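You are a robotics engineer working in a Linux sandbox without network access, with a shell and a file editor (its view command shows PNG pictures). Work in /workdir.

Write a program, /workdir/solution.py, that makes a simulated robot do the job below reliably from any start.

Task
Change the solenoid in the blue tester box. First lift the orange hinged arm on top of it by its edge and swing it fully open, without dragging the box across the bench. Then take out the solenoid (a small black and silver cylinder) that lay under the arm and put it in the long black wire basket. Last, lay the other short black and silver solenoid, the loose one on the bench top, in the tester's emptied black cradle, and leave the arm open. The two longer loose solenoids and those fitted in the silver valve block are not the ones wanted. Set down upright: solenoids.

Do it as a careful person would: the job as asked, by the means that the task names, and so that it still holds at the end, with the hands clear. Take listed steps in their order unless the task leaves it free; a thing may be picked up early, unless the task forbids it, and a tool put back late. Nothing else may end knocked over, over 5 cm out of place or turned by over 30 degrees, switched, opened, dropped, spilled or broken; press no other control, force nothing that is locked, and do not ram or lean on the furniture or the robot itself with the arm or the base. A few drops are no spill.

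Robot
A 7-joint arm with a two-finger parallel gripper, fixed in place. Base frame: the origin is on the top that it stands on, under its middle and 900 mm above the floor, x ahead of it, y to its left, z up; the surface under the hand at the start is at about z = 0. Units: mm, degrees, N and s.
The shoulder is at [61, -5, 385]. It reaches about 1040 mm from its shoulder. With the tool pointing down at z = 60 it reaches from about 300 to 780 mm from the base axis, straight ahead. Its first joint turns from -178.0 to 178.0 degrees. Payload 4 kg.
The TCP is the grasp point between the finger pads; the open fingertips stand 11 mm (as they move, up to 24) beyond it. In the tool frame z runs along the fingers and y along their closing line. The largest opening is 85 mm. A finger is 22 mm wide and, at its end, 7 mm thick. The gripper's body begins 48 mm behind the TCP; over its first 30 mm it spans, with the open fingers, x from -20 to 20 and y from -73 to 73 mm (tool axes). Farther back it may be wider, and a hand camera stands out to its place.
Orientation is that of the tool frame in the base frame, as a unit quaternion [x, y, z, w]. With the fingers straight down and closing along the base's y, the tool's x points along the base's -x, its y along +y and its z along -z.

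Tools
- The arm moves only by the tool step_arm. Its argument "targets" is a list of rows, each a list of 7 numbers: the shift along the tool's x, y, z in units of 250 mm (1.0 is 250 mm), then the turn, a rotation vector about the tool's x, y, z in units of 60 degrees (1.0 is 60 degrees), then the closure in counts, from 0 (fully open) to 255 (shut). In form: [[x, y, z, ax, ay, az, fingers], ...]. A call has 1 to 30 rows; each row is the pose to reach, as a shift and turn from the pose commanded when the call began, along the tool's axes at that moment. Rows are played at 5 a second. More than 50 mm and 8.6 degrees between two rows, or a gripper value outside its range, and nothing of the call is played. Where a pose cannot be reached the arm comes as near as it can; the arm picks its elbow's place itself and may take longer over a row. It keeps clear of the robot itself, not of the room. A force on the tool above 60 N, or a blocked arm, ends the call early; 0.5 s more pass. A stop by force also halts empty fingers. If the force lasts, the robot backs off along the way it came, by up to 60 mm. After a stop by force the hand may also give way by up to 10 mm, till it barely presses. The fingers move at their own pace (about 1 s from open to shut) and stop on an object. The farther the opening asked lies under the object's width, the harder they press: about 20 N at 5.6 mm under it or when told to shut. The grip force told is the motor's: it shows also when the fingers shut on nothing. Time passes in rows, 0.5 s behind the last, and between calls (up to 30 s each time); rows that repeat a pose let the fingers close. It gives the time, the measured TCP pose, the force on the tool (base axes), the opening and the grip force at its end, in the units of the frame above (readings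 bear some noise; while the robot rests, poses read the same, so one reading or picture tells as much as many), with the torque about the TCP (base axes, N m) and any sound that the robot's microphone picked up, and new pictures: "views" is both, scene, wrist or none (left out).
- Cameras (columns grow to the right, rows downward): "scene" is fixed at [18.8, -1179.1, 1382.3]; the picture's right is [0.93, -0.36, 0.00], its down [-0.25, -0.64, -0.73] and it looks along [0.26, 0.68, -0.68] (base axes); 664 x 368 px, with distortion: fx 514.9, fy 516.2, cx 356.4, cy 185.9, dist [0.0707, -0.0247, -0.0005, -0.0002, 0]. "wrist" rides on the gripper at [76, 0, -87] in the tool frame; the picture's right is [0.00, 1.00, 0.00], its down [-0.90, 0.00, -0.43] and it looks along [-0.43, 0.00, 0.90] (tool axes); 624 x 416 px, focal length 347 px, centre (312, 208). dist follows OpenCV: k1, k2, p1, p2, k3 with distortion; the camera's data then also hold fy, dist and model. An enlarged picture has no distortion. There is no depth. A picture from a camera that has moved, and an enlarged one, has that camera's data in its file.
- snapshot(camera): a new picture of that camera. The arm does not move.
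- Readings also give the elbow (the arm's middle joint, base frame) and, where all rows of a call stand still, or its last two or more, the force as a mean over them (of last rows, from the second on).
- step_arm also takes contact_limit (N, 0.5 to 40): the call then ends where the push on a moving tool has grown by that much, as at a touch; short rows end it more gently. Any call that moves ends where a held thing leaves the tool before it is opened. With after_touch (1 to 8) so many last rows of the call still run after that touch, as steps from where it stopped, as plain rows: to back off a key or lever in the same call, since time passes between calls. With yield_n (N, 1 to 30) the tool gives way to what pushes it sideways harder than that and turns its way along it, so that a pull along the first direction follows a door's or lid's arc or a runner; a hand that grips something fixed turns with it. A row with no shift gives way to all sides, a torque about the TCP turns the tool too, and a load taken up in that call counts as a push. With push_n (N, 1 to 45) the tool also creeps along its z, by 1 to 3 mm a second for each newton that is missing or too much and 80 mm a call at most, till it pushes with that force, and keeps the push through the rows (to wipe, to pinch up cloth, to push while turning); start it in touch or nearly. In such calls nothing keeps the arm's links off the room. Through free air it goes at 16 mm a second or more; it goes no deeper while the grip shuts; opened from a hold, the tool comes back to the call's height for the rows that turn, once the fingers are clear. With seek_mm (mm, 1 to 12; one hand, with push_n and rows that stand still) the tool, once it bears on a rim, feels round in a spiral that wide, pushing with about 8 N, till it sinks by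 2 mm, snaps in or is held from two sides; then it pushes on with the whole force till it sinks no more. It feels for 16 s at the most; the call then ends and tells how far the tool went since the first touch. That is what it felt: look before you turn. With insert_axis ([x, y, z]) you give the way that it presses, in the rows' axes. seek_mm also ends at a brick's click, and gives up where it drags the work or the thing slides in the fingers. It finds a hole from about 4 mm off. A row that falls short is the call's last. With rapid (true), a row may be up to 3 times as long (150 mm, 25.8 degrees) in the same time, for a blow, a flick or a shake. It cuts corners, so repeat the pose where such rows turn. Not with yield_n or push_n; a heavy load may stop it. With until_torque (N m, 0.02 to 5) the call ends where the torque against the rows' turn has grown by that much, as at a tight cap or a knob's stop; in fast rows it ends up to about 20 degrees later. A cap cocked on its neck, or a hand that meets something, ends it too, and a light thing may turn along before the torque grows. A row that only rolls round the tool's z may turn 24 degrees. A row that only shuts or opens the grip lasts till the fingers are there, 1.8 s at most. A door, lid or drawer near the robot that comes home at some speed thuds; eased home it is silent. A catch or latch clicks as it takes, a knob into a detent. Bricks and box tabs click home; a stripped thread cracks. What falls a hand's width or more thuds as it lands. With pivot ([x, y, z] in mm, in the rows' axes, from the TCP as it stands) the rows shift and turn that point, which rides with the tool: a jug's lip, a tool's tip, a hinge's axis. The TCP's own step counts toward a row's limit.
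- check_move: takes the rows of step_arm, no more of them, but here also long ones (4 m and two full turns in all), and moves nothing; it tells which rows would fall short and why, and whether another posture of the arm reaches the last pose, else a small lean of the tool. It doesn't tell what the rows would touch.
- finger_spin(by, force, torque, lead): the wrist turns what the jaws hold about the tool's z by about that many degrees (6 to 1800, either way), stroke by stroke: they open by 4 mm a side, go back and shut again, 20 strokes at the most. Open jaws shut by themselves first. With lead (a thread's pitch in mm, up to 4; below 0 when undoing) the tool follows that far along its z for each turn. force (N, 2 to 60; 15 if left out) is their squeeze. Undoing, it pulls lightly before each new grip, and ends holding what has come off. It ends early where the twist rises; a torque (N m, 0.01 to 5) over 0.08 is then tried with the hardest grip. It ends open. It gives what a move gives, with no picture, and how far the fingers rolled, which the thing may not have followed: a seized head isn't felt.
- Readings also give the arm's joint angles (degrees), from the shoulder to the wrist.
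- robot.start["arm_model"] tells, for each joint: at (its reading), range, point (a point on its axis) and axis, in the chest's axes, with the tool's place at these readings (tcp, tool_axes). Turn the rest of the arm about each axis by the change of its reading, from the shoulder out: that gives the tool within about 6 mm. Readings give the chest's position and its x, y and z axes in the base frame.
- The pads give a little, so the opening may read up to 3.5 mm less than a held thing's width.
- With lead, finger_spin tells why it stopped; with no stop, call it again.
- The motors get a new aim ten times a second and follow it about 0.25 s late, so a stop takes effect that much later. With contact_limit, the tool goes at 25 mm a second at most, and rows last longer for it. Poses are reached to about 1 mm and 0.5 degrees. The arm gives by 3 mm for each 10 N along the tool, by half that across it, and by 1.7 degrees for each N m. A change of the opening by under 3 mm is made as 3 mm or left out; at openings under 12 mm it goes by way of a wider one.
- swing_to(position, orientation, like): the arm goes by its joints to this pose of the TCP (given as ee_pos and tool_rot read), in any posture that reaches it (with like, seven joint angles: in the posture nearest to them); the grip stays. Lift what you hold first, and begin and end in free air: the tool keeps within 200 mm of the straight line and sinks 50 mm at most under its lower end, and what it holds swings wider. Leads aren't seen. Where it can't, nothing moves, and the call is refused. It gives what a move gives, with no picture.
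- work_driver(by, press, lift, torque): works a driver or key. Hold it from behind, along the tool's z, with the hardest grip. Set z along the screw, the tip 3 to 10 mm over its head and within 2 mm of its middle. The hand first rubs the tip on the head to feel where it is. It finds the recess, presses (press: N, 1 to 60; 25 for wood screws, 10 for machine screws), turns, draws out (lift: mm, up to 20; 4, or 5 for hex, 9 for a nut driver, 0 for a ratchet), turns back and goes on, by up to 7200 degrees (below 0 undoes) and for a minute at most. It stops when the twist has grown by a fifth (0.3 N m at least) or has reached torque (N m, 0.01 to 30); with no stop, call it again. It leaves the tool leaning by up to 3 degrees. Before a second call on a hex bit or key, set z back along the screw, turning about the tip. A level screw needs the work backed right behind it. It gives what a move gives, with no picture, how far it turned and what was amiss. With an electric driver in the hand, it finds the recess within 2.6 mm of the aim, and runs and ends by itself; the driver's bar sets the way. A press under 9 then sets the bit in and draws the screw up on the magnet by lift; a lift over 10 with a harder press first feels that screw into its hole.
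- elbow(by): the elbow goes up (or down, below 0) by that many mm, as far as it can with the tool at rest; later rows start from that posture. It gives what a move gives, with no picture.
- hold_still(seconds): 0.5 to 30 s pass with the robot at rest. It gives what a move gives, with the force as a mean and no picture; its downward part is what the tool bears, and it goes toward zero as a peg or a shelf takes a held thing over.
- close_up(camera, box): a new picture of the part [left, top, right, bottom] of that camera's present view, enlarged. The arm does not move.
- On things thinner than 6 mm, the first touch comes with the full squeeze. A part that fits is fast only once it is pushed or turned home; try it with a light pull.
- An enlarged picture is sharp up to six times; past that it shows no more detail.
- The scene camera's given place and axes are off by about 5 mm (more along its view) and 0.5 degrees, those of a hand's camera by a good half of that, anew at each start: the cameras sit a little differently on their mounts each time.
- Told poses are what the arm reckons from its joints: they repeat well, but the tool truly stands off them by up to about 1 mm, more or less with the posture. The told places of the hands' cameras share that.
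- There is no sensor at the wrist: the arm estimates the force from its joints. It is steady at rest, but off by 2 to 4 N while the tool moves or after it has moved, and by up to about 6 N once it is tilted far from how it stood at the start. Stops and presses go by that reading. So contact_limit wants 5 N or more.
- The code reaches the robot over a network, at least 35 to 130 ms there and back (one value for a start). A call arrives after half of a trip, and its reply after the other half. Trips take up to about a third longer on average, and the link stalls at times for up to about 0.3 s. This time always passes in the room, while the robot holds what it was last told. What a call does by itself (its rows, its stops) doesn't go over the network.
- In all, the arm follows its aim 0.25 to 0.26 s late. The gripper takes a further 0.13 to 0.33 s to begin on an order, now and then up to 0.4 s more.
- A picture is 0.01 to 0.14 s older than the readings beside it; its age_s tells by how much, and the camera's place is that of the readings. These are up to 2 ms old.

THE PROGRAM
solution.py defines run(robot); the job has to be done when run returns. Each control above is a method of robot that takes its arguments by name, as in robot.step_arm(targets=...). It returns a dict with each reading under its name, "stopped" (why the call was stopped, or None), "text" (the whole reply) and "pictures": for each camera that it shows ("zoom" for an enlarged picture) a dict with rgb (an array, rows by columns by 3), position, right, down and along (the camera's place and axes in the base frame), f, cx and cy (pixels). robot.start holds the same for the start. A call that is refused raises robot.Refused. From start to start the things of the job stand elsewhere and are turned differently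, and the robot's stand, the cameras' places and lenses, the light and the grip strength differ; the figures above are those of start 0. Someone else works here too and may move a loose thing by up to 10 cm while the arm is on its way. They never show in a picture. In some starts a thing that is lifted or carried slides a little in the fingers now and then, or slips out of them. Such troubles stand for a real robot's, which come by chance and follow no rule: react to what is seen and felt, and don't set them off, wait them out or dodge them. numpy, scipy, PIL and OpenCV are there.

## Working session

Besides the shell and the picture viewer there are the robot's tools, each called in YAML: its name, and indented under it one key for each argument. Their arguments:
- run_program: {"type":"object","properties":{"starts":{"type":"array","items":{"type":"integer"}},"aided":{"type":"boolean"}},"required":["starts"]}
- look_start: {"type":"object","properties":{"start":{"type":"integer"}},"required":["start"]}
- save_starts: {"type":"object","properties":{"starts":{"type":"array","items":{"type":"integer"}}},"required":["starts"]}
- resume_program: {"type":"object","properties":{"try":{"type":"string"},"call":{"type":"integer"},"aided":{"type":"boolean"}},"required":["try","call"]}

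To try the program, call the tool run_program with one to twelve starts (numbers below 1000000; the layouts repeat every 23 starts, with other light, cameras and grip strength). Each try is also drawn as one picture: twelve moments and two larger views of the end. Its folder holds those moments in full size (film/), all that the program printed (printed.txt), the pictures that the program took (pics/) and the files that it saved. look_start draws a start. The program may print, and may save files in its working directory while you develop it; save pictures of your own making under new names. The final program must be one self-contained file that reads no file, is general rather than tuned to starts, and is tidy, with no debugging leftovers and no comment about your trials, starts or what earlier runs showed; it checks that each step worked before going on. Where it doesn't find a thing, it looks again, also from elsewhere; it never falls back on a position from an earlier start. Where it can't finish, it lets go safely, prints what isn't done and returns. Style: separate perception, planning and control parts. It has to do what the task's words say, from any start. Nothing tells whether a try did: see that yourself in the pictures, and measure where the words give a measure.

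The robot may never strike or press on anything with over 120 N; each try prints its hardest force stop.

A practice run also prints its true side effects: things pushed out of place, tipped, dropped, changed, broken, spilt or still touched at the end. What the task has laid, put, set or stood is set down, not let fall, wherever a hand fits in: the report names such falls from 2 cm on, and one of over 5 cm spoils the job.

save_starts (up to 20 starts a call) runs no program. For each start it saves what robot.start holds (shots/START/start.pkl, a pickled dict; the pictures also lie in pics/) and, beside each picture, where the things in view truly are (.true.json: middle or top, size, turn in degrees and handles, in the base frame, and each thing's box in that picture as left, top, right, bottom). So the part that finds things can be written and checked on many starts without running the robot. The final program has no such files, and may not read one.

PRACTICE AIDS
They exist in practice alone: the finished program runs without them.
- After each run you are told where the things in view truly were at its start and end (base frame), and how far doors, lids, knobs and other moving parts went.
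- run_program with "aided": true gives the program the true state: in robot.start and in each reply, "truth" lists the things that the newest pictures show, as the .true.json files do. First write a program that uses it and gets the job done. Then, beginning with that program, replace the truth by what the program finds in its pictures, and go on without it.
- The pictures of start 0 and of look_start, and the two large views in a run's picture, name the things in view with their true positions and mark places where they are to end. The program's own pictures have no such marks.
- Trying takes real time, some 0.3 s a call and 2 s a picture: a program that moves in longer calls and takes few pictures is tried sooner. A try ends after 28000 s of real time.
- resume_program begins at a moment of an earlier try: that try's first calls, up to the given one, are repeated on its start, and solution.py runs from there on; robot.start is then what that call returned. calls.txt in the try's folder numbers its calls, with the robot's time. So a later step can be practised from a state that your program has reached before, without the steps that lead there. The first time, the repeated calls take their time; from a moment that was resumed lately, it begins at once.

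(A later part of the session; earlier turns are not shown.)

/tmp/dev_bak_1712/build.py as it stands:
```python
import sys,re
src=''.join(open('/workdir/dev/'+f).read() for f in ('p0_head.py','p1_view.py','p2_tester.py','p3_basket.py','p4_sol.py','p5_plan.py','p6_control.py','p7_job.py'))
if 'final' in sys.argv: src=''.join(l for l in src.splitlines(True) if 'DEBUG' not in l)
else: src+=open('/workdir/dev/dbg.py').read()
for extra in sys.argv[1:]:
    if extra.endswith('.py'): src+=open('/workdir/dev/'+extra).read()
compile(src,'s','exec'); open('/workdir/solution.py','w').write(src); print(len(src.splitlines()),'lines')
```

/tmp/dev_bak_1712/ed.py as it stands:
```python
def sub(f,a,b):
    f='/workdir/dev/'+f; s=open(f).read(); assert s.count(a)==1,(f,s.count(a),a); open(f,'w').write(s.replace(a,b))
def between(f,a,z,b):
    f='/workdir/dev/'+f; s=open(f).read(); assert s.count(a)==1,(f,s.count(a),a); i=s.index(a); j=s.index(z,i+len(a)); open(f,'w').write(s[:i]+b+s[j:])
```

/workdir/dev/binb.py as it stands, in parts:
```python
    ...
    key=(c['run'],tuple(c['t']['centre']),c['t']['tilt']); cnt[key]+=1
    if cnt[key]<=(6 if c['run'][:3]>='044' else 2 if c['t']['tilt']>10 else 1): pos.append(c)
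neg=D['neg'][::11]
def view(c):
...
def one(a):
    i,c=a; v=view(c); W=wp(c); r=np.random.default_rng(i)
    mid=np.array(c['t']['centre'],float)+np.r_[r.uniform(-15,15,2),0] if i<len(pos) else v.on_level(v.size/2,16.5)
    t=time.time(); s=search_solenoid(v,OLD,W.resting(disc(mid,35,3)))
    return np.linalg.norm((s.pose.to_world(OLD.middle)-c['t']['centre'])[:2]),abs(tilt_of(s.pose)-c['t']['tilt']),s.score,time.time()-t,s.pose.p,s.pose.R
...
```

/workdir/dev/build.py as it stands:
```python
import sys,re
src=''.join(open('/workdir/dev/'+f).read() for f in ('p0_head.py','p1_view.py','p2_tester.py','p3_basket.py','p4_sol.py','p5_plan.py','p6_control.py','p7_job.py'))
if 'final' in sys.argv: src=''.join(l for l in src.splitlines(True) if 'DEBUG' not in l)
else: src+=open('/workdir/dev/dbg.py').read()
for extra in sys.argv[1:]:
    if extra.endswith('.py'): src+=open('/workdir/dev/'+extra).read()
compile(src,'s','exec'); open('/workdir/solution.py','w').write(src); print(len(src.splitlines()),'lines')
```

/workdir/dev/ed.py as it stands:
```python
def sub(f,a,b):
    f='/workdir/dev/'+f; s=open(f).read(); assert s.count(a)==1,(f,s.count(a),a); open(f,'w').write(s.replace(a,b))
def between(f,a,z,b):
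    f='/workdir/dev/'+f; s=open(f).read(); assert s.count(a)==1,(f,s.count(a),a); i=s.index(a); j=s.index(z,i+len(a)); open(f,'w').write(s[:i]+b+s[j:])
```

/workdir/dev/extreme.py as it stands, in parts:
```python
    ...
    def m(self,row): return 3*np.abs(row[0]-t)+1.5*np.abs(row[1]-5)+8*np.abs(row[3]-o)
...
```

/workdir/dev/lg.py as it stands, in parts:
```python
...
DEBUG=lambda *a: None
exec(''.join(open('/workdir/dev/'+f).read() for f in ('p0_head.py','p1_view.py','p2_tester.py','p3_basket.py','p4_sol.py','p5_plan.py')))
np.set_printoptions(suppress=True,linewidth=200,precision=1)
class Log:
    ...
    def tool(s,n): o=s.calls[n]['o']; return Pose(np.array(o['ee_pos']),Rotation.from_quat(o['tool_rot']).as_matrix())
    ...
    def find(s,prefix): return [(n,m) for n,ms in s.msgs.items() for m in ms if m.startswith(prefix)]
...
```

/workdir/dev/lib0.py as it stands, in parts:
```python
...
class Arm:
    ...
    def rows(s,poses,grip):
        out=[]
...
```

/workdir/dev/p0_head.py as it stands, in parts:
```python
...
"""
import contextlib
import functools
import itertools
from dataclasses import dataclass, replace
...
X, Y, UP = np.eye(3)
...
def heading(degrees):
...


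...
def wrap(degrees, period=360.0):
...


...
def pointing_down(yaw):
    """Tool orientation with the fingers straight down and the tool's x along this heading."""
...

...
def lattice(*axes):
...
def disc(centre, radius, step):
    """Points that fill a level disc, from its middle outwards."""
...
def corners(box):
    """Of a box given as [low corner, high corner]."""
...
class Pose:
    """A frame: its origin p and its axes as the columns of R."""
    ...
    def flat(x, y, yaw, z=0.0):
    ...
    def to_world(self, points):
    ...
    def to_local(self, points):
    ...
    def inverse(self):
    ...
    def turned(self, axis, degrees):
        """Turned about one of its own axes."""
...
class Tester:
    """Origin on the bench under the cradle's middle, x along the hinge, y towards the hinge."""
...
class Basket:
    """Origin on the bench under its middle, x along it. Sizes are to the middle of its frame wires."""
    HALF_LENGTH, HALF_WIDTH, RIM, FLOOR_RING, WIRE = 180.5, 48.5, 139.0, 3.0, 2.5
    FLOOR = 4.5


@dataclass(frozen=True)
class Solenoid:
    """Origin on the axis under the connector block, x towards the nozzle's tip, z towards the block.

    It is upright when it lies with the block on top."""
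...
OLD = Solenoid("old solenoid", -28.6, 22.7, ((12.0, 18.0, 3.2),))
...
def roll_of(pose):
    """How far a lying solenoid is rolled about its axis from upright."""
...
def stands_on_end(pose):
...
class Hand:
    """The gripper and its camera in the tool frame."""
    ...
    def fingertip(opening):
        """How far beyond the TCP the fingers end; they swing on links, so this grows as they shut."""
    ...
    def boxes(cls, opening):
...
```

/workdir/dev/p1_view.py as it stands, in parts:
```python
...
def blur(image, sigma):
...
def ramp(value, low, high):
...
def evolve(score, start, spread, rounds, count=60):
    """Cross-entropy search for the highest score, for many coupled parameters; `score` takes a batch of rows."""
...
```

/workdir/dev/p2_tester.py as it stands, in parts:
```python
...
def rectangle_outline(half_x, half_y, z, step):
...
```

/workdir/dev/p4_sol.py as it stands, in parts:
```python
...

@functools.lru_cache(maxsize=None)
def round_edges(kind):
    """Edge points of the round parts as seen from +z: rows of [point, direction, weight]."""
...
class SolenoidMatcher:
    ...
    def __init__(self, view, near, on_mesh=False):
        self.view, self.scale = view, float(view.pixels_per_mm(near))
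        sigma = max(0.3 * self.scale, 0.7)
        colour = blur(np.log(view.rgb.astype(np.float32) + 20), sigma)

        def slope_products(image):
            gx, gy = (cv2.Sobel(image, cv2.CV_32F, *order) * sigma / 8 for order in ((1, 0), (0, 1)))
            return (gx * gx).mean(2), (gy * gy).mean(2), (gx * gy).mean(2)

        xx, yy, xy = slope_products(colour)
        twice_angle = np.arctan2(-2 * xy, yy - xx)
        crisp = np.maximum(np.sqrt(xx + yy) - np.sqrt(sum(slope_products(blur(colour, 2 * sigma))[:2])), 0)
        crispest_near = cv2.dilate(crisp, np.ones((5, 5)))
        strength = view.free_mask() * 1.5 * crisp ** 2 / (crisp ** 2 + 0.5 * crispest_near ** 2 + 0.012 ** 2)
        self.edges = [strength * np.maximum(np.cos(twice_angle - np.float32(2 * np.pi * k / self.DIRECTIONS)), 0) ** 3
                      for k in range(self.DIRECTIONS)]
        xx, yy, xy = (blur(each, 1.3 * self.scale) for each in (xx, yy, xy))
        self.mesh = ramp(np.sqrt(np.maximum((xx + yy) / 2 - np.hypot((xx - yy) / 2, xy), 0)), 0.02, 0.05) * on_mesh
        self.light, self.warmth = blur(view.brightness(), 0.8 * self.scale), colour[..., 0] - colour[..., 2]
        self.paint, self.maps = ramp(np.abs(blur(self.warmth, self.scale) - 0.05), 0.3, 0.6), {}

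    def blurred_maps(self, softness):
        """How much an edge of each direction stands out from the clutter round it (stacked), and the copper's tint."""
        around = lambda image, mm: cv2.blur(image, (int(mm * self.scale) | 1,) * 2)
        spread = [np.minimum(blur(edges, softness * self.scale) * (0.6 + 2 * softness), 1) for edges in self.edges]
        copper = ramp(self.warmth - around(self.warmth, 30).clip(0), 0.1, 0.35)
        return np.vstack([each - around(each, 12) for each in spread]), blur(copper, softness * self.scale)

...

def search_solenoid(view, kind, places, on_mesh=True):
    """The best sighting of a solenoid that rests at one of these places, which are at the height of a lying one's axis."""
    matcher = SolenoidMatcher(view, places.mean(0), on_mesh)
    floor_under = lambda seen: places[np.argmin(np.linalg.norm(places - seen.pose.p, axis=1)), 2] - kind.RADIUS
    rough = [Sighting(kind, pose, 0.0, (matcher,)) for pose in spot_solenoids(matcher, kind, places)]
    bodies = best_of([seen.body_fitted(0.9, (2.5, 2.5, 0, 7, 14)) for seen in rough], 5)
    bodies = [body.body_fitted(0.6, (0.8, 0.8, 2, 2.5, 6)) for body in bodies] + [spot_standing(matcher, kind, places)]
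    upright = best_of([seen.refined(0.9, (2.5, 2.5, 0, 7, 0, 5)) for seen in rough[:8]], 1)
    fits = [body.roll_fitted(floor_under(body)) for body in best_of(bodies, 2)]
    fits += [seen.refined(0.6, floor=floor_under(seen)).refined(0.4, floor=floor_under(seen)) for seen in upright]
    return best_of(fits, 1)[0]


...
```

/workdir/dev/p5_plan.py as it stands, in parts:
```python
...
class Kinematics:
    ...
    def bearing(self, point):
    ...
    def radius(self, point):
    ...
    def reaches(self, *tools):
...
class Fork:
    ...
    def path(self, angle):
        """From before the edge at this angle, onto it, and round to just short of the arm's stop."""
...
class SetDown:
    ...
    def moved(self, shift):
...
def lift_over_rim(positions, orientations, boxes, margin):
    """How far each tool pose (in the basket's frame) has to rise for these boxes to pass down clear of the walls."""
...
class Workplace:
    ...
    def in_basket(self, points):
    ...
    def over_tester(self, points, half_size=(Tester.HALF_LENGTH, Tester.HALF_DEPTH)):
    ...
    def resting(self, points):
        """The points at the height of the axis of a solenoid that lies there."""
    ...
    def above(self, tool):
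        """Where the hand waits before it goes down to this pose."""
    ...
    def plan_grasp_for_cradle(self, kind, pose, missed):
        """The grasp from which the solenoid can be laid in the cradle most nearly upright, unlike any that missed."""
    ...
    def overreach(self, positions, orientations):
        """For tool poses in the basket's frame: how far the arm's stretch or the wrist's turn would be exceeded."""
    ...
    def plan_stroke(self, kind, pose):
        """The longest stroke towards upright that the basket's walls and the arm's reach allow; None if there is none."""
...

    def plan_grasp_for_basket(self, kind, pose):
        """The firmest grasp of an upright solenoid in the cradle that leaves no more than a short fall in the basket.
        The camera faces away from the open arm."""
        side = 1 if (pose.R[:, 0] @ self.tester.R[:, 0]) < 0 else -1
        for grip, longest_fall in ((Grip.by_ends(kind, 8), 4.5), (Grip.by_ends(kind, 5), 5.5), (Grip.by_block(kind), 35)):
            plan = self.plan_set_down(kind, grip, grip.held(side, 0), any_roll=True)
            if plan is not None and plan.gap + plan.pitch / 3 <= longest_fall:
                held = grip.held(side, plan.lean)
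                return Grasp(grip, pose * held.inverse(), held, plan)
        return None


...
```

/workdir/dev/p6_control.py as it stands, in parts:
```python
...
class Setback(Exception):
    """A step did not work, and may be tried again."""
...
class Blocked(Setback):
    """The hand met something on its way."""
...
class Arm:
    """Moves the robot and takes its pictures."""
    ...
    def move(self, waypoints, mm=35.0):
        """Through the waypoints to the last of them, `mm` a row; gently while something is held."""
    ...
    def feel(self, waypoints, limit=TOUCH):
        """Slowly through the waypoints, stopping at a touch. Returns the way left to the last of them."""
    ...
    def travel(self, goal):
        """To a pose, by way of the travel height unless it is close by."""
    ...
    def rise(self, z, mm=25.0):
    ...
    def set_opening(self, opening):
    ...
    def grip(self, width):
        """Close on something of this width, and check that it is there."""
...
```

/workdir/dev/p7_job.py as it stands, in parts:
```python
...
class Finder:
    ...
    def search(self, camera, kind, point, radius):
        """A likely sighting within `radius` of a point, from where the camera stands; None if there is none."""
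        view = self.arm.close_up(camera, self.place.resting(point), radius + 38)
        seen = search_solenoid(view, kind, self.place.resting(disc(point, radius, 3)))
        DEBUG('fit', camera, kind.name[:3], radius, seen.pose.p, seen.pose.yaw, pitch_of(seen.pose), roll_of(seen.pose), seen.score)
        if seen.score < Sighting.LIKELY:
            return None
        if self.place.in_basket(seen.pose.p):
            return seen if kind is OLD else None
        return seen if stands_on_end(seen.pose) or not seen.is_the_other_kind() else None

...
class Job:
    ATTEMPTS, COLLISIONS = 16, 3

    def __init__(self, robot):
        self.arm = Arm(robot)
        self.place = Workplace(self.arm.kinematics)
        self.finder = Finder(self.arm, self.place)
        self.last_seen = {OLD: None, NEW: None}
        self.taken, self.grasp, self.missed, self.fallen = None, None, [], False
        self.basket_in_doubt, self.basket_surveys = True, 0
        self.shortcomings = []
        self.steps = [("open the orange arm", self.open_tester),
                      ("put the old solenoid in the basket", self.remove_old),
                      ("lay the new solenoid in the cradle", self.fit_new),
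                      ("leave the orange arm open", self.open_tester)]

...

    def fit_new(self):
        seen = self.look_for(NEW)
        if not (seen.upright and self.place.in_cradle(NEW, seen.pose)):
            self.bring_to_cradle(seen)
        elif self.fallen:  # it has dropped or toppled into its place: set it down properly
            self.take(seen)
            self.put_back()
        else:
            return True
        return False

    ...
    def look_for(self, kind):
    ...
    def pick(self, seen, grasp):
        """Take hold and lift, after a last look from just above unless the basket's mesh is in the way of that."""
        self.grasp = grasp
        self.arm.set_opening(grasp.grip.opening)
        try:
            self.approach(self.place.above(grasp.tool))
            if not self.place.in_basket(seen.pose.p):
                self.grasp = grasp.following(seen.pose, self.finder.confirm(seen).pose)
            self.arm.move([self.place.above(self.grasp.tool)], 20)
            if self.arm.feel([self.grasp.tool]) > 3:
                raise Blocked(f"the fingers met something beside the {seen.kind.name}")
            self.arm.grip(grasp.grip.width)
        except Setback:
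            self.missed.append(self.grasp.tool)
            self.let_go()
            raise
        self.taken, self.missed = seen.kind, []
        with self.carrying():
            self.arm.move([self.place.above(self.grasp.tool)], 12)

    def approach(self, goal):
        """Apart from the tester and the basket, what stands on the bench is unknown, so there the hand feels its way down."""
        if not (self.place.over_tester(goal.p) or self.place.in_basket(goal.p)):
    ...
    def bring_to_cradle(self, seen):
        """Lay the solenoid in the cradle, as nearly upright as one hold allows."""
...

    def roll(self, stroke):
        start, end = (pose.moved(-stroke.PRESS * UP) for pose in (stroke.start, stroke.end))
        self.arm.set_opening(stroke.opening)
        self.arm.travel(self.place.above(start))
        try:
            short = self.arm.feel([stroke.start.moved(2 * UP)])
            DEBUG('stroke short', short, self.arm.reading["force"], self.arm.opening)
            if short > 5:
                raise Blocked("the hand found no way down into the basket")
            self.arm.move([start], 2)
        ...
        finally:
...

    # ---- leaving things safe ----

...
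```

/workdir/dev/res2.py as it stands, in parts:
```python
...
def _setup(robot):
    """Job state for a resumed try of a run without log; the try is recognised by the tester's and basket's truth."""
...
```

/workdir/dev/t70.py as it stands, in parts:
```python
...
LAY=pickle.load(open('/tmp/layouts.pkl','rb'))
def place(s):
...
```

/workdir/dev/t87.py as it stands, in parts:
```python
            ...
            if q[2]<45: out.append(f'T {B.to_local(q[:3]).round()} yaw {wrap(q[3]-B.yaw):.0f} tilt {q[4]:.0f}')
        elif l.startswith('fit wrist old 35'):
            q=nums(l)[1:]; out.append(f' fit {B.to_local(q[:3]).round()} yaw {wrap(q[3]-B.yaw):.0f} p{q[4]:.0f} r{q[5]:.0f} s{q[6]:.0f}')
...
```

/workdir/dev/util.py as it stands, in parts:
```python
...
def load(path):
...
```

View /workdir/m.png

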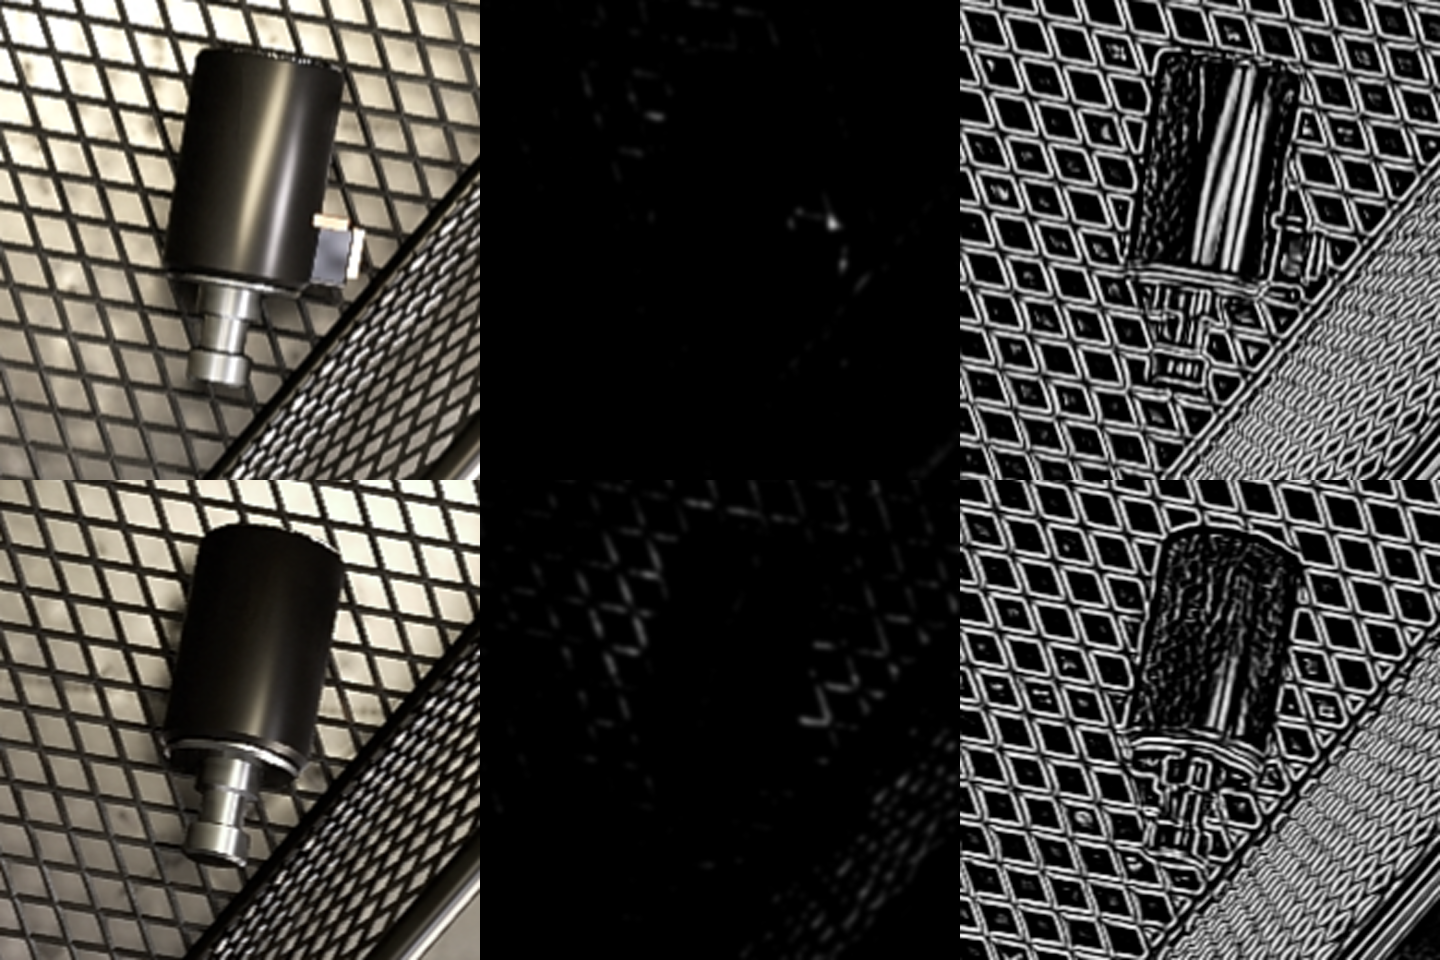

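```bash
cd /workdir/dev; export OMP_NUM_THREADS=1 OPENBLAS_NUM_THREADS=1; cat > e.py <<'E'
from ed import *
f='p4_sol.py'
sub(f,'''        self.mesh = ramp(np.sqrt(np.maximum((xx + yy) / 2 - np.hypot((xx - yy) / 2, xy), 0)), 0.02, 0.05) * on_mesh
''','''        criss_cross = ramp(np.sqrt(np.maximum((xx + yy) / 2 - np.hypot((xx - yy) / 2, xy), 0)), 0.02, 0.05)
        self.mesh, self.bare = on_mesh * criss_cross, on_mesh * (1 - cv2.dilate(criss_cross, np.ones((5, 5))))
''')
sub(f,'blur(copper, softness * self.scale)','blur(copper - self.bare, softness * self.scale)')
E
python e.py; sed -i "s/(6 if c\['run'\]\[:3\]>='044' else 2 if c\['t'\]\['tilt'\]>10 else 1)/(2 if c['t']['tilt']>10 else 1) or (c['run'],c['n']) in (('048_start22',80),('048_start2',118),('044_start184',25))/; s/neg=D\['neg'\]\[::11\]/neg=D['neg'][::110]/" binb.py; time python binb.py bare
```

```text
pos 135 ok 125 wrong>26 6 ok scores [26.2 29.9 34.  38.4 52.5] | neg 6 >26 0 [13.6 15.  17.9 18.2 24.1] t 1.94
58 039_start13 66 [-160.9   28.7   30. ] 90 [ 5.4  0.2 22.9]
59 039_start13 69 [-160.9   28.7   30. ] 90 [ 5.8  1.9 21.9]
68 039_start4 60 [30.1 29.6 15. ] 108 [ 3.9 27.5 37.8]
69 039_start4 68 [30.1 29.6 15. ] 108 [ 3.9 27.8 40.5]
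84 040_start22 83 [-107.   -20.7   15. ] 108 [ 3.7 25.7 33.9]
98 048_start0 96 [48.9 13.7 20. ] 163 [ 0.9 27.8 29.9]
99 048_start0 103 [48.9 13.7 20. ] 163 [ 0.9 28.  27.7]
116 048_start2 49 [51.5 25.4 20. ] 163 [ 1.8  7.  24.3]
117 048_start2 56 [51.5 25.4 20. ] 163 [33.  82.8 24.8]
122 048_start22 68 [-22.  -26.4  15. ] 108 [27.  29.5 26.4]
real	2m19.350s
user	4m17.216s
sys	0m5.466s
```

```bash
cd /workdir/dev; export OMP_NUM_THREADS=1 OPENBLAS_NUM_THREADS=1; cat > e.py <<'E'
from ed import *
f='p5_plan.py'
between(f,'''@dataclass(frozen=True)
class Stroke:''','''def lift_over_rim(''','''@dataclass(frozen=True)
class Stroke:
    """A fingertip's way over the back of a lying can, which rolls or slides along under it."""
    opening: float
    start: Pose
    end: Pose
    PRESS = 3.5

    @staticmethod
    def tools(kind, level, unrolled, shift, opening, side, rows):
        """Strokes that unroll this much of a can's girth while the can makes this shift, for rows of [twist, tip, lean,
        place on the can (2)]. An open hand uses the finger towards -x of the frame that `level` is given in.

        Returns the tool's origins at the start and the end, its axes, and by how much the contact is amiss."""
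        gap, tip = opening / 2, Hand.fingertip(opening)
        face = lattice(np.linspace(-11, 11, 9), -side * np.linspace(gap if opening else -7, gap + 7, 5), [tip])
        bulge = lattice((-11, 11), -side * np.array([gap if opening else -13, gap + 13]), [tip - 6])
        R = Rotation.from_euler("ZYX", rows[:, :3], degrees=True).as_matrix() @ pointing_down(90 * side)
        places = np.pad(rows[:, 3:], ((0, 0), (0, 1)))
        on_can = (np.vstack([face, bulge]) - face.mean(0)) @ R.transpose(0, 2, 1) @ level.R + places[:, None]
        x, y, z = np.moveaxis(on_can[:, :len(face)], -1, 0)
        origins, faults = [], [on_can[..., 0].max(1) - kind.COPPER_TABS[..., 0].min() + 1]
        for share in (0, 1):
            along = unrolled * (share - 0.5)
            aside = np.abs(y + along) + 3 * np.maximum(kind.back + 3 - x, 0)
            heights = np.sqrt(np.maximum(kind.RADIUS ** 2 - aside ** 2, 0)) - np.maximum(aside - kind.RADIUS, 0) - z
            origins.append(level.to_world(places + along * Y + share * shift + heights.max(1)[:, None] * UP) - R @ face.mean(0))
            faults.append(aside[np.arange(len(rows)), heights.argmax(1)] - 0.45 * kind.RADIUS)
        return origins, R, faults


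''')
between(f,'''    def plan_stroke(self, kind, pose):''','''    def plan_grasp_for_basket(''','''    def fit_stroke(self, kind, pose, unrolled, shift):
        """The stroke with this effect that best keeps to the basket's walls and the arm's reach; None if none does."""
        local = self.basket.inverse() * pose
        level = Pose.flat(*local.p[:2], local.yaw, Basket.FLOOR + kind.RADIUS)
        inside = np.array([Basket.HALF_LENGTH, Basket.HALF_WIDTH]) - Basket.WIRE
        best, least_excess = None, 3.0
        for opening, side in itertools.product((0, Hand.WIDEST, 60), (1, -1)):
            fingers = np.vstack([corners(box) for box in Hand.fingers(opening)])

            def excess(rows):
                origins, R, faults = Stroke.tools(kind, level, unrolled, shift, opening, side, rows)
                faults = [3 * fault for fault in faults] + [np.abs(rows[:, :3]).max(1) - 35]
                for p in origins:
                    points = fingers @ R.transpose(0, 2, 1) + p[:, None]
                    faults += [(np.abs(points[..., :2]) - inside).max((1, 2)), Basket.FLOOR + 4 - points[..., 2].min(1),
                               lift_over_rim(p, R, Hand.boxes(opening)[8:], 1.5) * 0.7, 3 * self.overreach(p, R)]
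                return np.maximum(faults, 0).sum(0)

            row, value = evolve(lambda rows: -excess(rows) - 0.01 * np.abs(rows[:, :3]).sum(1),
                                (0, 0, 0, -16, 0), (8, 8, 10, 4, 4), 14, 90)
            DEBUG('  stroke', unrolled, opening, side, row, -value)
            if -value < least_excess:
                origins, R, _ = Stroke.tools(kind, level, unrolled, shift, opening, side, row[None])
                start, end = (self.basket * Pose(p[0], R[0]) for p in origins)
                if self.arm.reaches(start, end, self.above(start), self.above(end)):
                    best, least_excess = Stroke(opening, start, end), -value
            if least_excess < 0.8:
                break
        return best

''')
E
python e.py; python - <<'E'
from lg import *
L=Log('048_start0'); print([(n,m[:40]) for n,m in L.find('SETBACK')], [(n,m[:60]) for n,m in L.find('fit wrist old 35')][:4])
E
cat > exp.py <<'E'

def _state(job,label):
    o=job.arm.robot.hold_still(seconds=0.5); T={t['name']:t for t in o.get('truth') or []}; t=T.get('spare solenoid'); b=T.get('mesh basket')
    B=job.place.basket
    DEBUG('STATE',label,t and B.to_local(t['centre']),t and wrap(t['yaw']-B.yaw),t and t['tilt'],b and B.to_local(b['centre']),o['force'],job.arm.tool.p[2])
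def _do(job,label,unrolled,shift,press):
    seen=job.look_for(OLD); sg=np.sign(roll_of(seen.pose)); _state(job,label+' before')
    s=job.place.fit_stroke(OLD,seen.pose,sg*unrolled,np.array([shift[0],sg*shift[1],0.]))
    if s is None: DEBUG('STATE',label,'no plan'); return
    arm=job.arm; start,end=(p.moved(-press*UP) for p in (s.start,s.end))
    arm.set_opening(s.opening); arm.travel(job.place.above(start)); arm.feel([s.start.moved(2*UP)]); _state(job,'near')
    arm.move([start],2); _state(job,'pressed')
    arm.move([Pose((start.p+end.p)/2,start.R)],2.5); _state(job,'half')
    arm.move([end],2.5); _state(job,'end')
    arm.move([arm.tool.moved(40*UP),job.place.above(arm.tool)],15); _state(job,'off')
def _run(robot):
    job=_setup(robot)
    _do(job,'spin',10,(0,0),5)
    _do(job,'axis',0,(-30,0),5)
    _do(job,'side',-3,(0,-22),5)
    _do(job,'roll',21,(0,21),4)
E
echo 048 0 > which.txt; python build.py res2.py exp.py
```

```text
[(43, 'SETBACK test drop'), (66, 'SETBACK the solenoid slipped out of the '), (91, 'SETBACK the solenoid slipped out of the ')] [(32, 'fit wrist old 35 [446.7 191.0 91.2] -45.0 -0.39 -0.08 54.4'), (48, 'fit wrist old 35 [718.8 -30.6 24.5] 30.1 4.23 -165.0 15.5'), (58, 'fit wrist old 35 [687.8 -39.6 16.6] 179.2 -0.84 92.1 48.2'), (71, 'fit wrist old 35 [695.7 -28.8 17.4] -179.0 4.84 91.0 41.0')]
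2322 lines
```

resume_program:
  try: "048_start0"
  call: 45
  aided: true

```text
start 0: the program ran to its end; ended at 233 s after 76 calls; force stops 0; side effects: spare solenoid was dropped, not set down; picture: runs/049_start0/film.png
truly, at the start (base frame, mm): probe arm middle [455.0, 215.0, 115.0], turned to 0.1 degrees (shut -9.0, open 106.0); spare solenoid middle [444.0, 192.0, 94.0], turned -45.0 degrees; mesh basket top [802.0, -19.0, 5.0], turned 173.0 degrees; lock-up solenoid middle [335.0, -179.0, 16.0], turned -96.0 degrees; tester cradle top [438.0, 198.0, 79.0], turned -45.0 degrees; solenoid tester middle [438.0, 198.0, 60.0], turned -45.0 degrees; solenoid tester plug middle [617.0, 434.0, 200.0], turned -45.0 degrees; bath lid middle [205.0, 502.0, 205.0], turned -45.0 degrees; ultrasonic bath plug middle [419.0, 632.0, 270.0], turned -45.0 degrees
truly, at the end (base frame, mm): probe arm middle [494.0, 254.0, 152.0], turned to 106.0 degrees (shut -9.0, open 106.0); spare solenoid middle [706.0, -39.0, 15.0], turned 152.0 degrees; mesh basket top [805.0, -28.0, 5.0], turned 175.0 degrees; lock-up solenoid middle [335.0, -179.0, 16.0], turned -96.0 degrees; tester cradle top [438.0, 198.0, 79.0], turned -45.0 degrees; solenoid tester middle [438.0, 198.0, 60.0], turned -45.0 degrees; mesh basket middle [805.0, -28.0, 72.0], turned 175.0 degrees; valve body bolt middle [637.0, -158.0, 4.0], turned 175.0 degrees; valve body bolt middle [632.0, -173.0, 4.0], turned 178.0 degrees; valve body bolt middle [629.0, -193.0, 4.0], turned -156.0 degrees; valve body bolt middle [631.0, -204.0, 4.0], turned 176.0 degrees; spacer sleeve middle [588.0, -222.0, 4.0], turned -45.0 degrees; ring pliers middle [617.0, -342.0, 6.0], turned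 -45.0 degrees; steel parts dish middle [368.0, -28.0, 21.0], turned -45.0 degrees; pliers handle middle [642.0, -385.0, 6.0], turned to -0.0 degrees (shut 0.0, open 24.0)
truly, parts that move: probe arm turns from -9 (shut) to 106 (open) degrees: 0.1 at the start, 0.1 to 106 on the way, 106 at the end; pliers handle turns from 0 (shut) to 24 (open) degrees: -0 at the start, -0 to -0 on the way, -0 at the end
```

```bash
cd /workdir/dev; grep -E "STATE|stop|^fit wrist old 35" ../runs/049_start0/debug.txt | cut -c1-130
```

```text
fit wrist old 35 [717.7 -25.2 24.1] 46.5 -4.22 176.8 20.4
fit wrist old 35 [687.9 -39.3 16.5] 178.5 -0.18 92.0 49.3
STATE spin before [-105.7 -31.4 16.0] -175.2 90 [2.4 -0.4 72.0] [-0.6 0.9 -2.0] 269.0
STATE near [-105.7 -31.4 16.0] -175.2 90 [2.4 -0.4 72.0] [0.6 0.7 -0.5] 52.3
STATE pressed [-105.7 -31.4 16.0] -175.2 90 [2.4 -0.4 72.0] [-0.8 2.1 4.1] 48.1
STATE half [-105.5 -33.4 16.0] -175.2 90 [2.6 -2.4 72.0] [-0.1 4.8 6.3] 48.0
STATE end [-104.4 -42.3 16.0] -174.2 90 [2.2 -7.5 72.0] [0.6 3.7 7.0] 48.3
STATE off [-105.4 -42.5 16.0] -176.2 90 [2.2 -7.5 72.0] [-1.0 -0.9 -0.3] 193.5
fit wrist old 35 [687.3 -51.5 16.8] 176.6 1.67 93.6 45.5
STATE axis before [-105.4 -42.5 16.0] -176.2 90 [2.2 -7.5 72.0] [0.8 -0.9 -0.7] 268.0
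STATE near [-105.4 -42.5 16.0] -176.2 90 [2.2 -7.5 72.0] [-0.5 0.0 -0.6] 50.3
STATE pressed [-105.4 -42.5 16.0] -176.2 90 [2.2 -7.5 72.0] [-0.9 0.9 3.0] 46.7
STATE half [-93.1 -36.0 27.0] 160.8 96 [2.2 -7.5 72.0] [1.6 0.2 4.1] 44.8
STATE end [-91.1 -35.7 16.0] 158.8 90 [7.4 -8.9 72.0] [-4.0 0.1 5.2] 44.0
STATE off [-91.1 -35.7 16.0] 158.8 90 [7.4 -8.9 72.0] [0.0 -0.6 -0.7] 191.7
fit wrist old 35 [701.0 -44.2 18.3] 151.9 -0.46 91.7 42.1
STATE side before [-91.1 -35.7 16.0] 158.8 90 [7.4 -8.9 72.0] [-0.4 -1.2 0.0] 267.7
STATE near [-91.1 -35.7 16.0] 158.8 90 [7.4 -8.9 72.0] [-0.4 0.4 -0.4] 53.3
STATE pressed [-91.1 -35.7 16.0] 158.8 90 [7.4 -8.9 72.0] [0.2 0.3 3.8] 47.7
STATE half [-89.4 -32.5 15.0] 158.8 108 [7.4 -8.9 72.0] [-1.4 0.4 2.8] 42.4
STATE end [-89.6 -31.5 15.0] 158.8 108 [7.4 -8.9 72.0] [-0.2 0.0 -0.3] 43.5
STATE off [-89.6 -31.5 15.0] 158.8 108 [7.4 -8.9 72.0] [-1.2 -0.7 0.5] 193.7
fit wrist old 35 [703.1 -40.2 16.8] 152.2 -0.54 104.9 40.7
STATE roll before [-89.6 -31.5 15.0] 158.8 108 [7.4 -8.9 72.0] [-1.0 -0.2 0.4] 268.0
STATE roll no plan
```

```bash
cd /workdir/dev; export OMP_NUM_THREADS=1 OPENBLAS_NUM_THREADS=1; grep -n "def rectangle_outline" -A8 p2_tester.py p3_basket.py | cut -c1-150; cat > t89.py <<'E'
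from t70 import *
import os
def things(s):
    T={}
    for d in glob.glob('/workdir/shots/*'):
        n=os.path.basename(d)
        if n.isdigit() and int(n)%23==s:
            for f in glob.glob(d+'/pics/*.true.json'):
                j=json.load(open(f)); T.update({(t['name'],tuple(t.get('centre',()))):t for t in (j if isinstance(j,list) else j['things'])})
    return [t for t in T.values() if 'centre' in t and 'size' in t]
if __name__=='__main__':
  print(things(0)[0])
  for s in range(23):
    W=place(s); B=W.basket; out=[]
    for name,d in (('sh',-heading(W.arm.bearing(B.p))),('-y',-W.tester.R[:,1])):
        best=(200,'')
        for t in things(s):
            if 'basket' in t['name'] or 'solenoid' in t['name'] and 'tester' not in t['name'] and t['centre'][2]>50 or t['foot_top_z'][0]>150 or t['foot_top_z'][1]<1: continue
            pts=Pose.flat(*t['centre'][:2],t.get('yaw',0)).to_world(rectangle_outline(t['size'][0]/2,t['size'][1]/2,0,5))
            for D in range(0,best[0],5):
                if (np.abs(B.moved(d*D).to_local(pts)[:,:2])<(183,51)).all(1).any(): best=(D,t['name']); break
        out.append((name,best))
    print(s,round(W.arm.radius(B.p)),out, round(float(heading(W.arm.bearing(B.p))@W.tester.R[:,1]),2))
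E
python t89.py
```

```text
p2_tester.py:14:def rectangle_outline(half_x, half_y, z, step):
p2_tester.py-15-    along_x = np.linspace(-half_x, half_x, int(2 * half_x / step) + 1)
p2_tester.py-16-    along_y = np.linspace(-half_y, half_y, int(2 * half_y / step) + 1)
p2_tester.py-17-    return np.vstack([lattice(along_x, (-half_y, half_y), [z]), lattice((-half_x, half_x), along_y, [z])])
p2_tester.py-18-
p2_tester.py-19-
p2_tester.py-20-def find_tester(view):
p2_tester.py-21-    """Rough pose of the tester, as a shut orange plate on a blue box; None if it is not seen."""
p2_tester.py-22-    orange, blue = orange_map(view), blue_map(view)
{'name': 'spare solenoid', 'centre': [444.0, 192.0, 94.0], 'size': [51.0, 24.0, 31.0], 'yaw': -45.0, 'tilt': 0, 'foot_top_z': [79.0, 110.0], 'box': [303, 167, 319, 177]}
0 742 [('sh', (145, 'steel parts dish')), ('-y', (200, ''))] 0.68
1 810 [('sh', (100, 'solenoid tester')), ('-y', (200, ''))] 0.63
2 865 [('sh', (130, 'solenoid tester')), ('-y', (200, ''))] 0.64
3 890 [('sh', (130, 'solenoid tester')), ('-y', (200, ''))] 0.66
4 862 [('sh', (70, 'solenoid tester')), ('-y', (180, 'steel parts dish'))] 0.61
5 816 [('sh', (185, 'solenoid tester')), ('-y', (200, ''))] 0.75
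6 880 [('sh', (150, 'solenoid tester')), ('-y', (200, ''))] 0.53
7 836 [('sh', (105, 'solenoid tester')), ('-y', (200, ''))] 0.61
8 914 [('sh', (185, 'solenoid tester')), ('-y', (200, ''))] 0.63
9 858 [('sh', (130, 'solenoid tester')), ('-y', (200, ''))] 0.61
10 797 [('sh', (125, 'solenoid tester')), ('-y', (200, ''))] 0.63
11 824 [('sh', (135, 'solenoid tester')), ('-y', (200, ''))] 0.66
12 791 [('sh', (110, 'solenoid tester')), ('-y', (200, ''))] 0.54
13 873 [('sh', (125, 'solenoid tester')), ('-y', (200, ''))] 0.55
14 821 [('sh', (150, 'solenoid tester')), ('-y', (170, 'valve body bolt'))] 0.61
15 823 [('sh', (105, 'solenoid tester')), ('-y', (200, ''))] 0.62
16 838 [('sh', (195, 'solenoid tester')), ('-y', (200, ''))] 0.68
17 917 [('sh', (190, 'solenoid tester')), ('-y', (200, ''))] 0.62
18 911 [('sh', (145, 'solenoid tester')), ('-y', (200, ''))] 0.58
19 817 [('sh', (125, 'solenoid tester')), ('-y', (200, ''))] 0.62
20 776 [('sh', (90, 'solenoid tester')), ('-y', (200, ''))] 0.55
21 813 [('sh', (70, 'solenoid tester')), ('-y', (50, 'solenoid tester'))] 0.66
22 863 [('sh', (140, 'solenoid tester')), ('-y', (200, ''))] 0.54
```

```bash
cd /workdir/dev; export OMP_NUM_THREADS=1 OPENBLAS_NUM_THREADS=1; cat > e.py <<'E'
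from ed import *
f='p5_plan.py'
between(f,'''@dataclass(frozen=True)
class Stroke:''','''def lift_over_rim(''','''@dataclass(frozen=True)
class Stroke:
    """A fingertip's way over the back of a lying can, which rolls along under it at half the pace."""
    opening: float
    start: Pose
    end: Pose
    PRESS = 4.0

    @staticmethod
    def tools(kind, level, distance, opening, side, rows):
        """Strokes that roll a can this far along its y, for rows of [twist, tip, lean, place on the can (2)].
        An open hand uses the finger towards -x of the frame that `level` is given in.

        Returns the tool's origins at the start and the end, its axes, and by how much the contact is amiss."""
        gap, tip = opening / 2, Hand.fingertip(opening)
        face = lattice(np.linspace(-11, 11, 9), -side * np.linspace(gap if opening else -7, gap + 7, 5), [tip])
        bulge = lattice((-11, 11), -side * np.array([gap if opening else -13, gap + 13]), [tip - 6])
        R = Rotation.from_euler("ZYX", rows[:, :3], degrees=True).as_matrix() @ pointing_down(90 * side)
        places = np.pad(rows[:, 3:], ((0, 0), (0, 1)))
        on_can = (np.vstack([face, bulge]) - face.mean(0)) @ R.transpose(0, 2, 1) @ level.R + places[:, None]
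        x, y, z = np.moveaxis(on_can[:, :len(face)], -1, 0)
        origins, faults = [], [on_can[..., 0].max(1) - kind.COPPER_TABS[..., 0].min() + 1]
        for share in (0, 1):
            aside = np.abs(y + distance * (share - 0.5)) + 3 * np.maximum(kind.back + 3 - x, 0)
            heights = np.sqrt(np.maximum(kind.RADIUS ** 2 - aside ** 2, 0)) - np.maximum(aside - kind.RADIUS, 0) - z
            middles = places + distance * (2 * share - 0.5) * Y + heights.max(1)[:, None] * UP
            origins.append(level.to_world(middles) - R @ face.mean(0))
            faults.append(aside[np.arange(len(rows)), heights.argmax(1)] - kind.RADIUS / 2)
        return origins, R, faults


''')
between(f,'''    def fit_stroke(self''','''    def plan_grasp_for_basket(''','''    # ---- righting a solenoid that has fallen into the basket ----

    def fit_stroke(self, kind, level, distance):
        """The stroke that best keeps to the basket's walls and the arm's reach; None if none does."""
        best, least_excess = None, 4.0
        for opening, side in itertools.product((0, Hand.WIDEST, 60), (1, -1)):
            fingers = np.vstack([corners(box) for box in Hand.fingers(opening)])

            def excess(rows):
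                origins, R, faults = Stroke.tools(kind, level, distance, opening, side, rows)
                faults = [3 * fault for fault in faults] + [np.abs(rows[:, :3]).max(1) - 38]
                for p in origins:
                    points = fingers @ R.transpose(0, 2, 1) + p[:, None]
                    faults += [Basket.beyond_walls(points).max(1), Basket.FLOOR + Stroke.PRESS - points[..., 2].min(1),
                               0.7 * lift_over_rim(p, R, Hand.boxes(opening)[8:], 1.5), 3 * self.overreach(p, R)]
                return np.maximum(faults, 0).sum(0) + 0.01 * np.abs(rows[:, :3]).sum(1)

            row, value = evolve(lambda rows: -excess(rows), (0, 0, 0, -16, 0), (8, 8, 10, 4, 4), 14, 90)
            DEBUG('  stroke', np.degrees(distance / 12), opening, side, row, -value)
            origins, R, _ = Stroke.tools(kind, level, distance, opening, side, row[None])
            start, end = (self.basket * Pose(p[0], R[0]) for p in origins)
            if -value < least_excess and self.arm.reaches(start, end, self.above(start), self.above(end)):
                best, least_excess = Stroke(opening, start, end), -value
            if least_excess < 0.8:
                break
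        return best

    def plan_stroke(self, kind, pose):
        """The longest stroke towards upright that there is room for; None if there is none.
        A solenoid that is over on its side falls back there unless it is rolled a good way."""
        local, roll = self.basket.inverse() * pose, roll_of(pose)
        level = Pose.flat(*local.p[:2], local.yaw, Basket.FLOOR + kind.RADIUS)
        for angle in (33,) if abs(roll) < 45 else (63, 33) if abs(roll) < 75 else (102, 78, 54):
            distance = np.sign(roll) * np.radians(angle) * kind.RADIUS
            flank = level.to_world(lattice((kind.back, kind.FRONT), [distance + np.sign(roll) * kind.RADIUS], [0]))
            stroke = Basket.beyond_walls(flank) @ (0.5, 0.5) < 3 and self.fit_stroke(kind, level, distance)
            if stroke:
                return stroke
        return None

    def drawn_closer(self):
        """The workplace with the basket drawn towards the shoulder, as far as it keeps clear of the tester."""
        closer, towards = copy.copy(self), -heading(self.arm.bearing(self.basket.p))
        outline = self.basket.to_world(rectangle_outline(Basket.HALF_LENGTH, Basket.HALF_WIDTH, 0, 5))
        clear = lambda way: not self.over_tester(outline + towards * way, (Tester.HALF_LENGTH + 18, Tester.HALF_DEPTH + 18)).any()
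        closer.basket = self.basket.moved(towards * max(itertools.takewhile(clear, range(0, 101, 10)), default=0))
        return closer

    def plan_rim_grasp(self, shift):
        """The tool on the basket's nearer long side, as nearly in line with its middle as the reach allows; or None."""
        near = self.basket.to_local(self.arm.shoulder)
        in_line, y = Basket.HALF_WIDTH * near[0] / max(abs(near[1]), 1), np.copysign(Basket.HALF_WIDTH, near[1])
        rows = sorted(lattice(range(-130, 1, 10), range(-35, 36, 5)), key=lambda row: abs(row[0] - in_line) + 3 * abs(row[1]))
        for x, lean in rows:
            tool = self.basket * Pose(np.array([x, y, Basket.RIM - 8]), pointing_down(0)).turned(Y, lean)
            if self.arm.reaches(*(tool.moved(way + rise) for way in (0, shift) for rise in (0, 50 * UP))):
                return tool
        return None

''')
sub(f,'''    def plan_grasp_for_basket(self, kind, pose):''','''    def plan_grasp_for_basket_(self, kind, pose):''')
s=open(f).read()
a=s.index('    def plan_grasp_for_basket_('); b=s.index('@functools.lru_cache(maxsize=None)\ndef hand_points')
body=s[a:b].rstrip()+'\n\n'; s=s[:a].rstrip()+'\n\n\n'+s[b:]
k=s.index('    # ---- righting a solenoid'); s=s[:k]+body.replace('basket_(','basket(')+s[k:]; open(f,'w').write(s)
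f='p0_head.py'
sub(f,'import contextlib\n','import contextlib\nimport copy\n')
sub(f,'''    FLOOR = 4.5
''','''    FLOOR = 4.5

    @classmethod
    def beyond_walls(cls, points):
        """How far points in its frame stick out through its walls; below 0 inside."""
        return (np.abs(points[..., :2]) - (cls.HALF_LENGTH, cls.HALF_WIDTH)).max(-1) + cls.WIRE
''')
f='p7_job.py'
sub(f,'''        seen = search_solenoid(view, kind, self.place.resting(disc(point, radius, 3)))
''','''        places = self.place.resting(disc(point, radius, 3))
        seen = search_solenoid(view, kind, places, on_mesh=camera == "wrist" and np.any(self.place.in_basket(places)))
''')
sub('p4_sol.py','def search_solenoid(view, kind, places, on_mesh=True):','def search_solenoid(view, kind, places, on_mesh=False):')
sub('binb.py','W.resting(disc(mid,35,3)))','W.resting(disc(mid,35,3)),True)')
between(f,'''        if self.place.in_basket(seen.pose.p):
            if seen.upright:''','''    def fit_new(self):''','''        if not self.place.in_basket(seen.pose.p):
            self.bring_to_cradle(seen)
            return False
        if not seen.upright and self.right_in_basket(seen):
            return False
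        if self.basket_home is not None:
            self.slide_basket(self.basket_home - self.place.basket.p)
            self.basket_home = None
            return False
        if not seen.upright:
            self.shortcomings.append("turn the old solenoid upright (it lies in the basket where the hand cannot get at it)")
        elif self.fallen:
            print("The old solenoid fell into the basket; it now lies upright there.")
        return True

''')
between(f,'''    def roll(self, stroke):''','''    # ---- leaving things safe''','''    # ---- righting a solenoid that has fallen into the basket ----

    def remedy(self, place, seen):
        """A stroke that rolls it upright or a grasp that takes it out again; None if neither fits into the basket."""
        stroke = self.strokes_left and not stands_on_end(seen.pose) and place.plan_stroke(seen.kind, seen.pose)
        return stroke or (place.plan_grasp_for_cradle(seen.kind, seen.pose, self.missed) if len(self.missed) < 2 else None)

    def right_in_basket(self, seen):
        """Do one thing towards it, if need be drawing the basket closer for a while. False if nothing can be done."""
        remedy = self.remedy(self.place, seen)
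        if isinstance(remedy, Stroke):
            self.strokes_left -= 1
            self.roll(remedy)
        elif remedy is not None:
            self.bring_to_cradle(seen)
        elif self.may_draw_basket:
            closer, self.may_draw_basket = self.place.drawn_closer(), False
            shift = closer.basket.p - self.place.basket.p
            if not shift.any() or self.remedy(closer, replace(seen, pose=seen.pose.moved(shift))) is None:
                return False
            self.basket_home = self.place.basket.p
            self.slide_basket(shift)
        else:
            return False
        return True

    def roll(self, stroke):
        self.arm.set_opening(stroke.opening)
        self.arm.travel(self.place.above(stroke.start))
        try:
            short = self.arm.feel([stroke.start.moved(2 * UP)])
            DEBUG('stroke short', short, self.arm.reading["force"], self.arm.opening)
            if short > 5:
                raise Blocked("the hand found no way down into the basket")
            for pose in (stroke.start, stroke.end):
                self.arm.move([pose.moved(-stroke.PRESS * UP)], 2.5)
                DEBUG('pressed', self.arm.tool.p - pose.p, self.arm.reading["force"])
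        finally:
            self.arm.move([self.arm.tool.moved(40 * UP), self.place.above(self.arm.tool)], 15)

    def slide_basket(self, shift):
        tool = self.place.plan_rim_grasp(shift)
        if tool is None:
            raise Setback("the basket's rim is out of reach")
        self.arm.set_opening(Basket.RIM_OPENING)
        self.arm.travel(tool.moved(50 * UP))
        self.basket_in_doubt = True
        try:
            if self.arm.feel([tool]) > 4:
                raise Blocked("the fingers did not get round the basket's rim")
            self.arm.grip(2 * Basket.WIRE)
            short = self.arm.feel([tool.moved(shift)], 2 * Arm.TOUCH)
            DEBUG('slid', shift, short, self.arm.reading["force"])
        finally:
            moved = (self.arm.tool.p - tool.p) * [1, 1, 0]
            self.place.basket, self.last_seen[OLD] = self.place.basket.moved(moved), self.last_seen[OLD] + moved
            self.arm.set_opening(Basket.RIM_OPENING)
            self.arm.rise(Basket.RIM + 50)

''')
sub(f,'Basket.RIM_OPENING)\n        self.arm.travel','self.RIM_OPENING)\n        self.arm.travel')
sub(f,'Basket.RIM_OPENING)','self.RIM_OPENING)')
sub(f,'''    ATTEMPTS, COLLISIONS = 16, 3
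''','''    ATTEMPTS, COLLISIONS = 20, 3
    RIM_OPENING = 30.0
''')
sub(f,'''        self.shortcomings = []
''','''        self.strokes_left, self.may_draw_basket, self.basket_home = 6, True, None
        self.shortcomings = []
''')
E
python e.py; python build.py; cat > t86.py <<'E'
from t70 import *
def case(s,seed):
    W=place(s); sd=LAY[s][3]; r=np.random.default_rng(seed+100*s)
    while True:
        x=sd[1]-20+r.normal(0,25)+(r.random()<0.3)*r.uniform(20,150); y=sd[2]*.5+r.normal(-5,20); yaw=r.normal(0,22)+180*(r.random()<0.4)
        roll=r.choice([30,30,60,90,105,105])*r.choice([-1,1])
        l=Pose.flat(x,y,yaw,16.5).moved(3*heading(yaw)).turned(X,roll)
        pts=l.to_world([[OLD.back,0,0],[OLD.FRONT,0,0],[OLD.tip,0,0],[0,0,19]])
        if (np.abs(pts[:,1])+[12,12,5,2]<47).all() and (np.abs(pts[:,0])+5<179).all(): return W,l,(x,y,yaw,roll)
def loop(W,l):
    for _ in range(4):
        s=W.plan_stroke(OLD,W.basket*l)
        if s is None: return (2 if W.plan_grasp_for_cradle(OLD,W.basket*l,[]) else 0),l
        d=W.basket.R.T@(s.end.p-s.start.p)*[1,1,0]/2; roll=roll_of(l); l=l.moved(d).turned(X,-np.sign(roll)*np.degrees(np.linalg.norm(d)/12))
        if abs(roll_of(l))<15: return 1,l
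    return 0,l
def one(a):
    W,l,c=case(*a); r,l=loop(W,l); r2=r; C=W.drawn_closer(); sh=C.basket.p-W.basket.p
    if not r: r2,l=loop(C,l)
    return (a[0],*c,r,r2,roll_of(l),np.linalg.norm(sh),W.plan_rim_grasp(sh) is not None and C.plan_rim_grasp(-sh) is not None)
if __name__=='__main__':
    t=time.time()
    with mp.Pool(2) as P: R=np.array(P.map(one,[(s,k) for s in range(23) for k in range(3)],1))
    print(time.time()-t,[np.bincount(R[:,k].astype(int)) for k in (5,6)],R[::3,8],R[::3,9])
    for r in R:
        if not r[6]: print(np.round(r))
E
timeout 400 python t86.py
```

```text
2361 lines
138.914293050766 [array([24, 42,  3]), array([ 3, 59,  7])] [100.  70. 100. 100.  40. 100. 100.  80. 100. 100. 100. 100.  80. 100. 100.  70. 100. 100. 100.  90.  60.  40. 100.] [1. 1. 1. 1. 1. 1. 0. 1. 1. 1. 1. 1. 1. 1. 1. 1. 1. 1. 1. 0. 1. 1. 1.]
[   1. -145.    9.   -7.  105.    0.    0.  105.   70.    1.]
[   4. -140.  -17.  -10.   90.    0.    0.   90.   40.    1.]
[  21. -147.    6.   28.  -90.    0.    0.  -90.   40.    1.]
```

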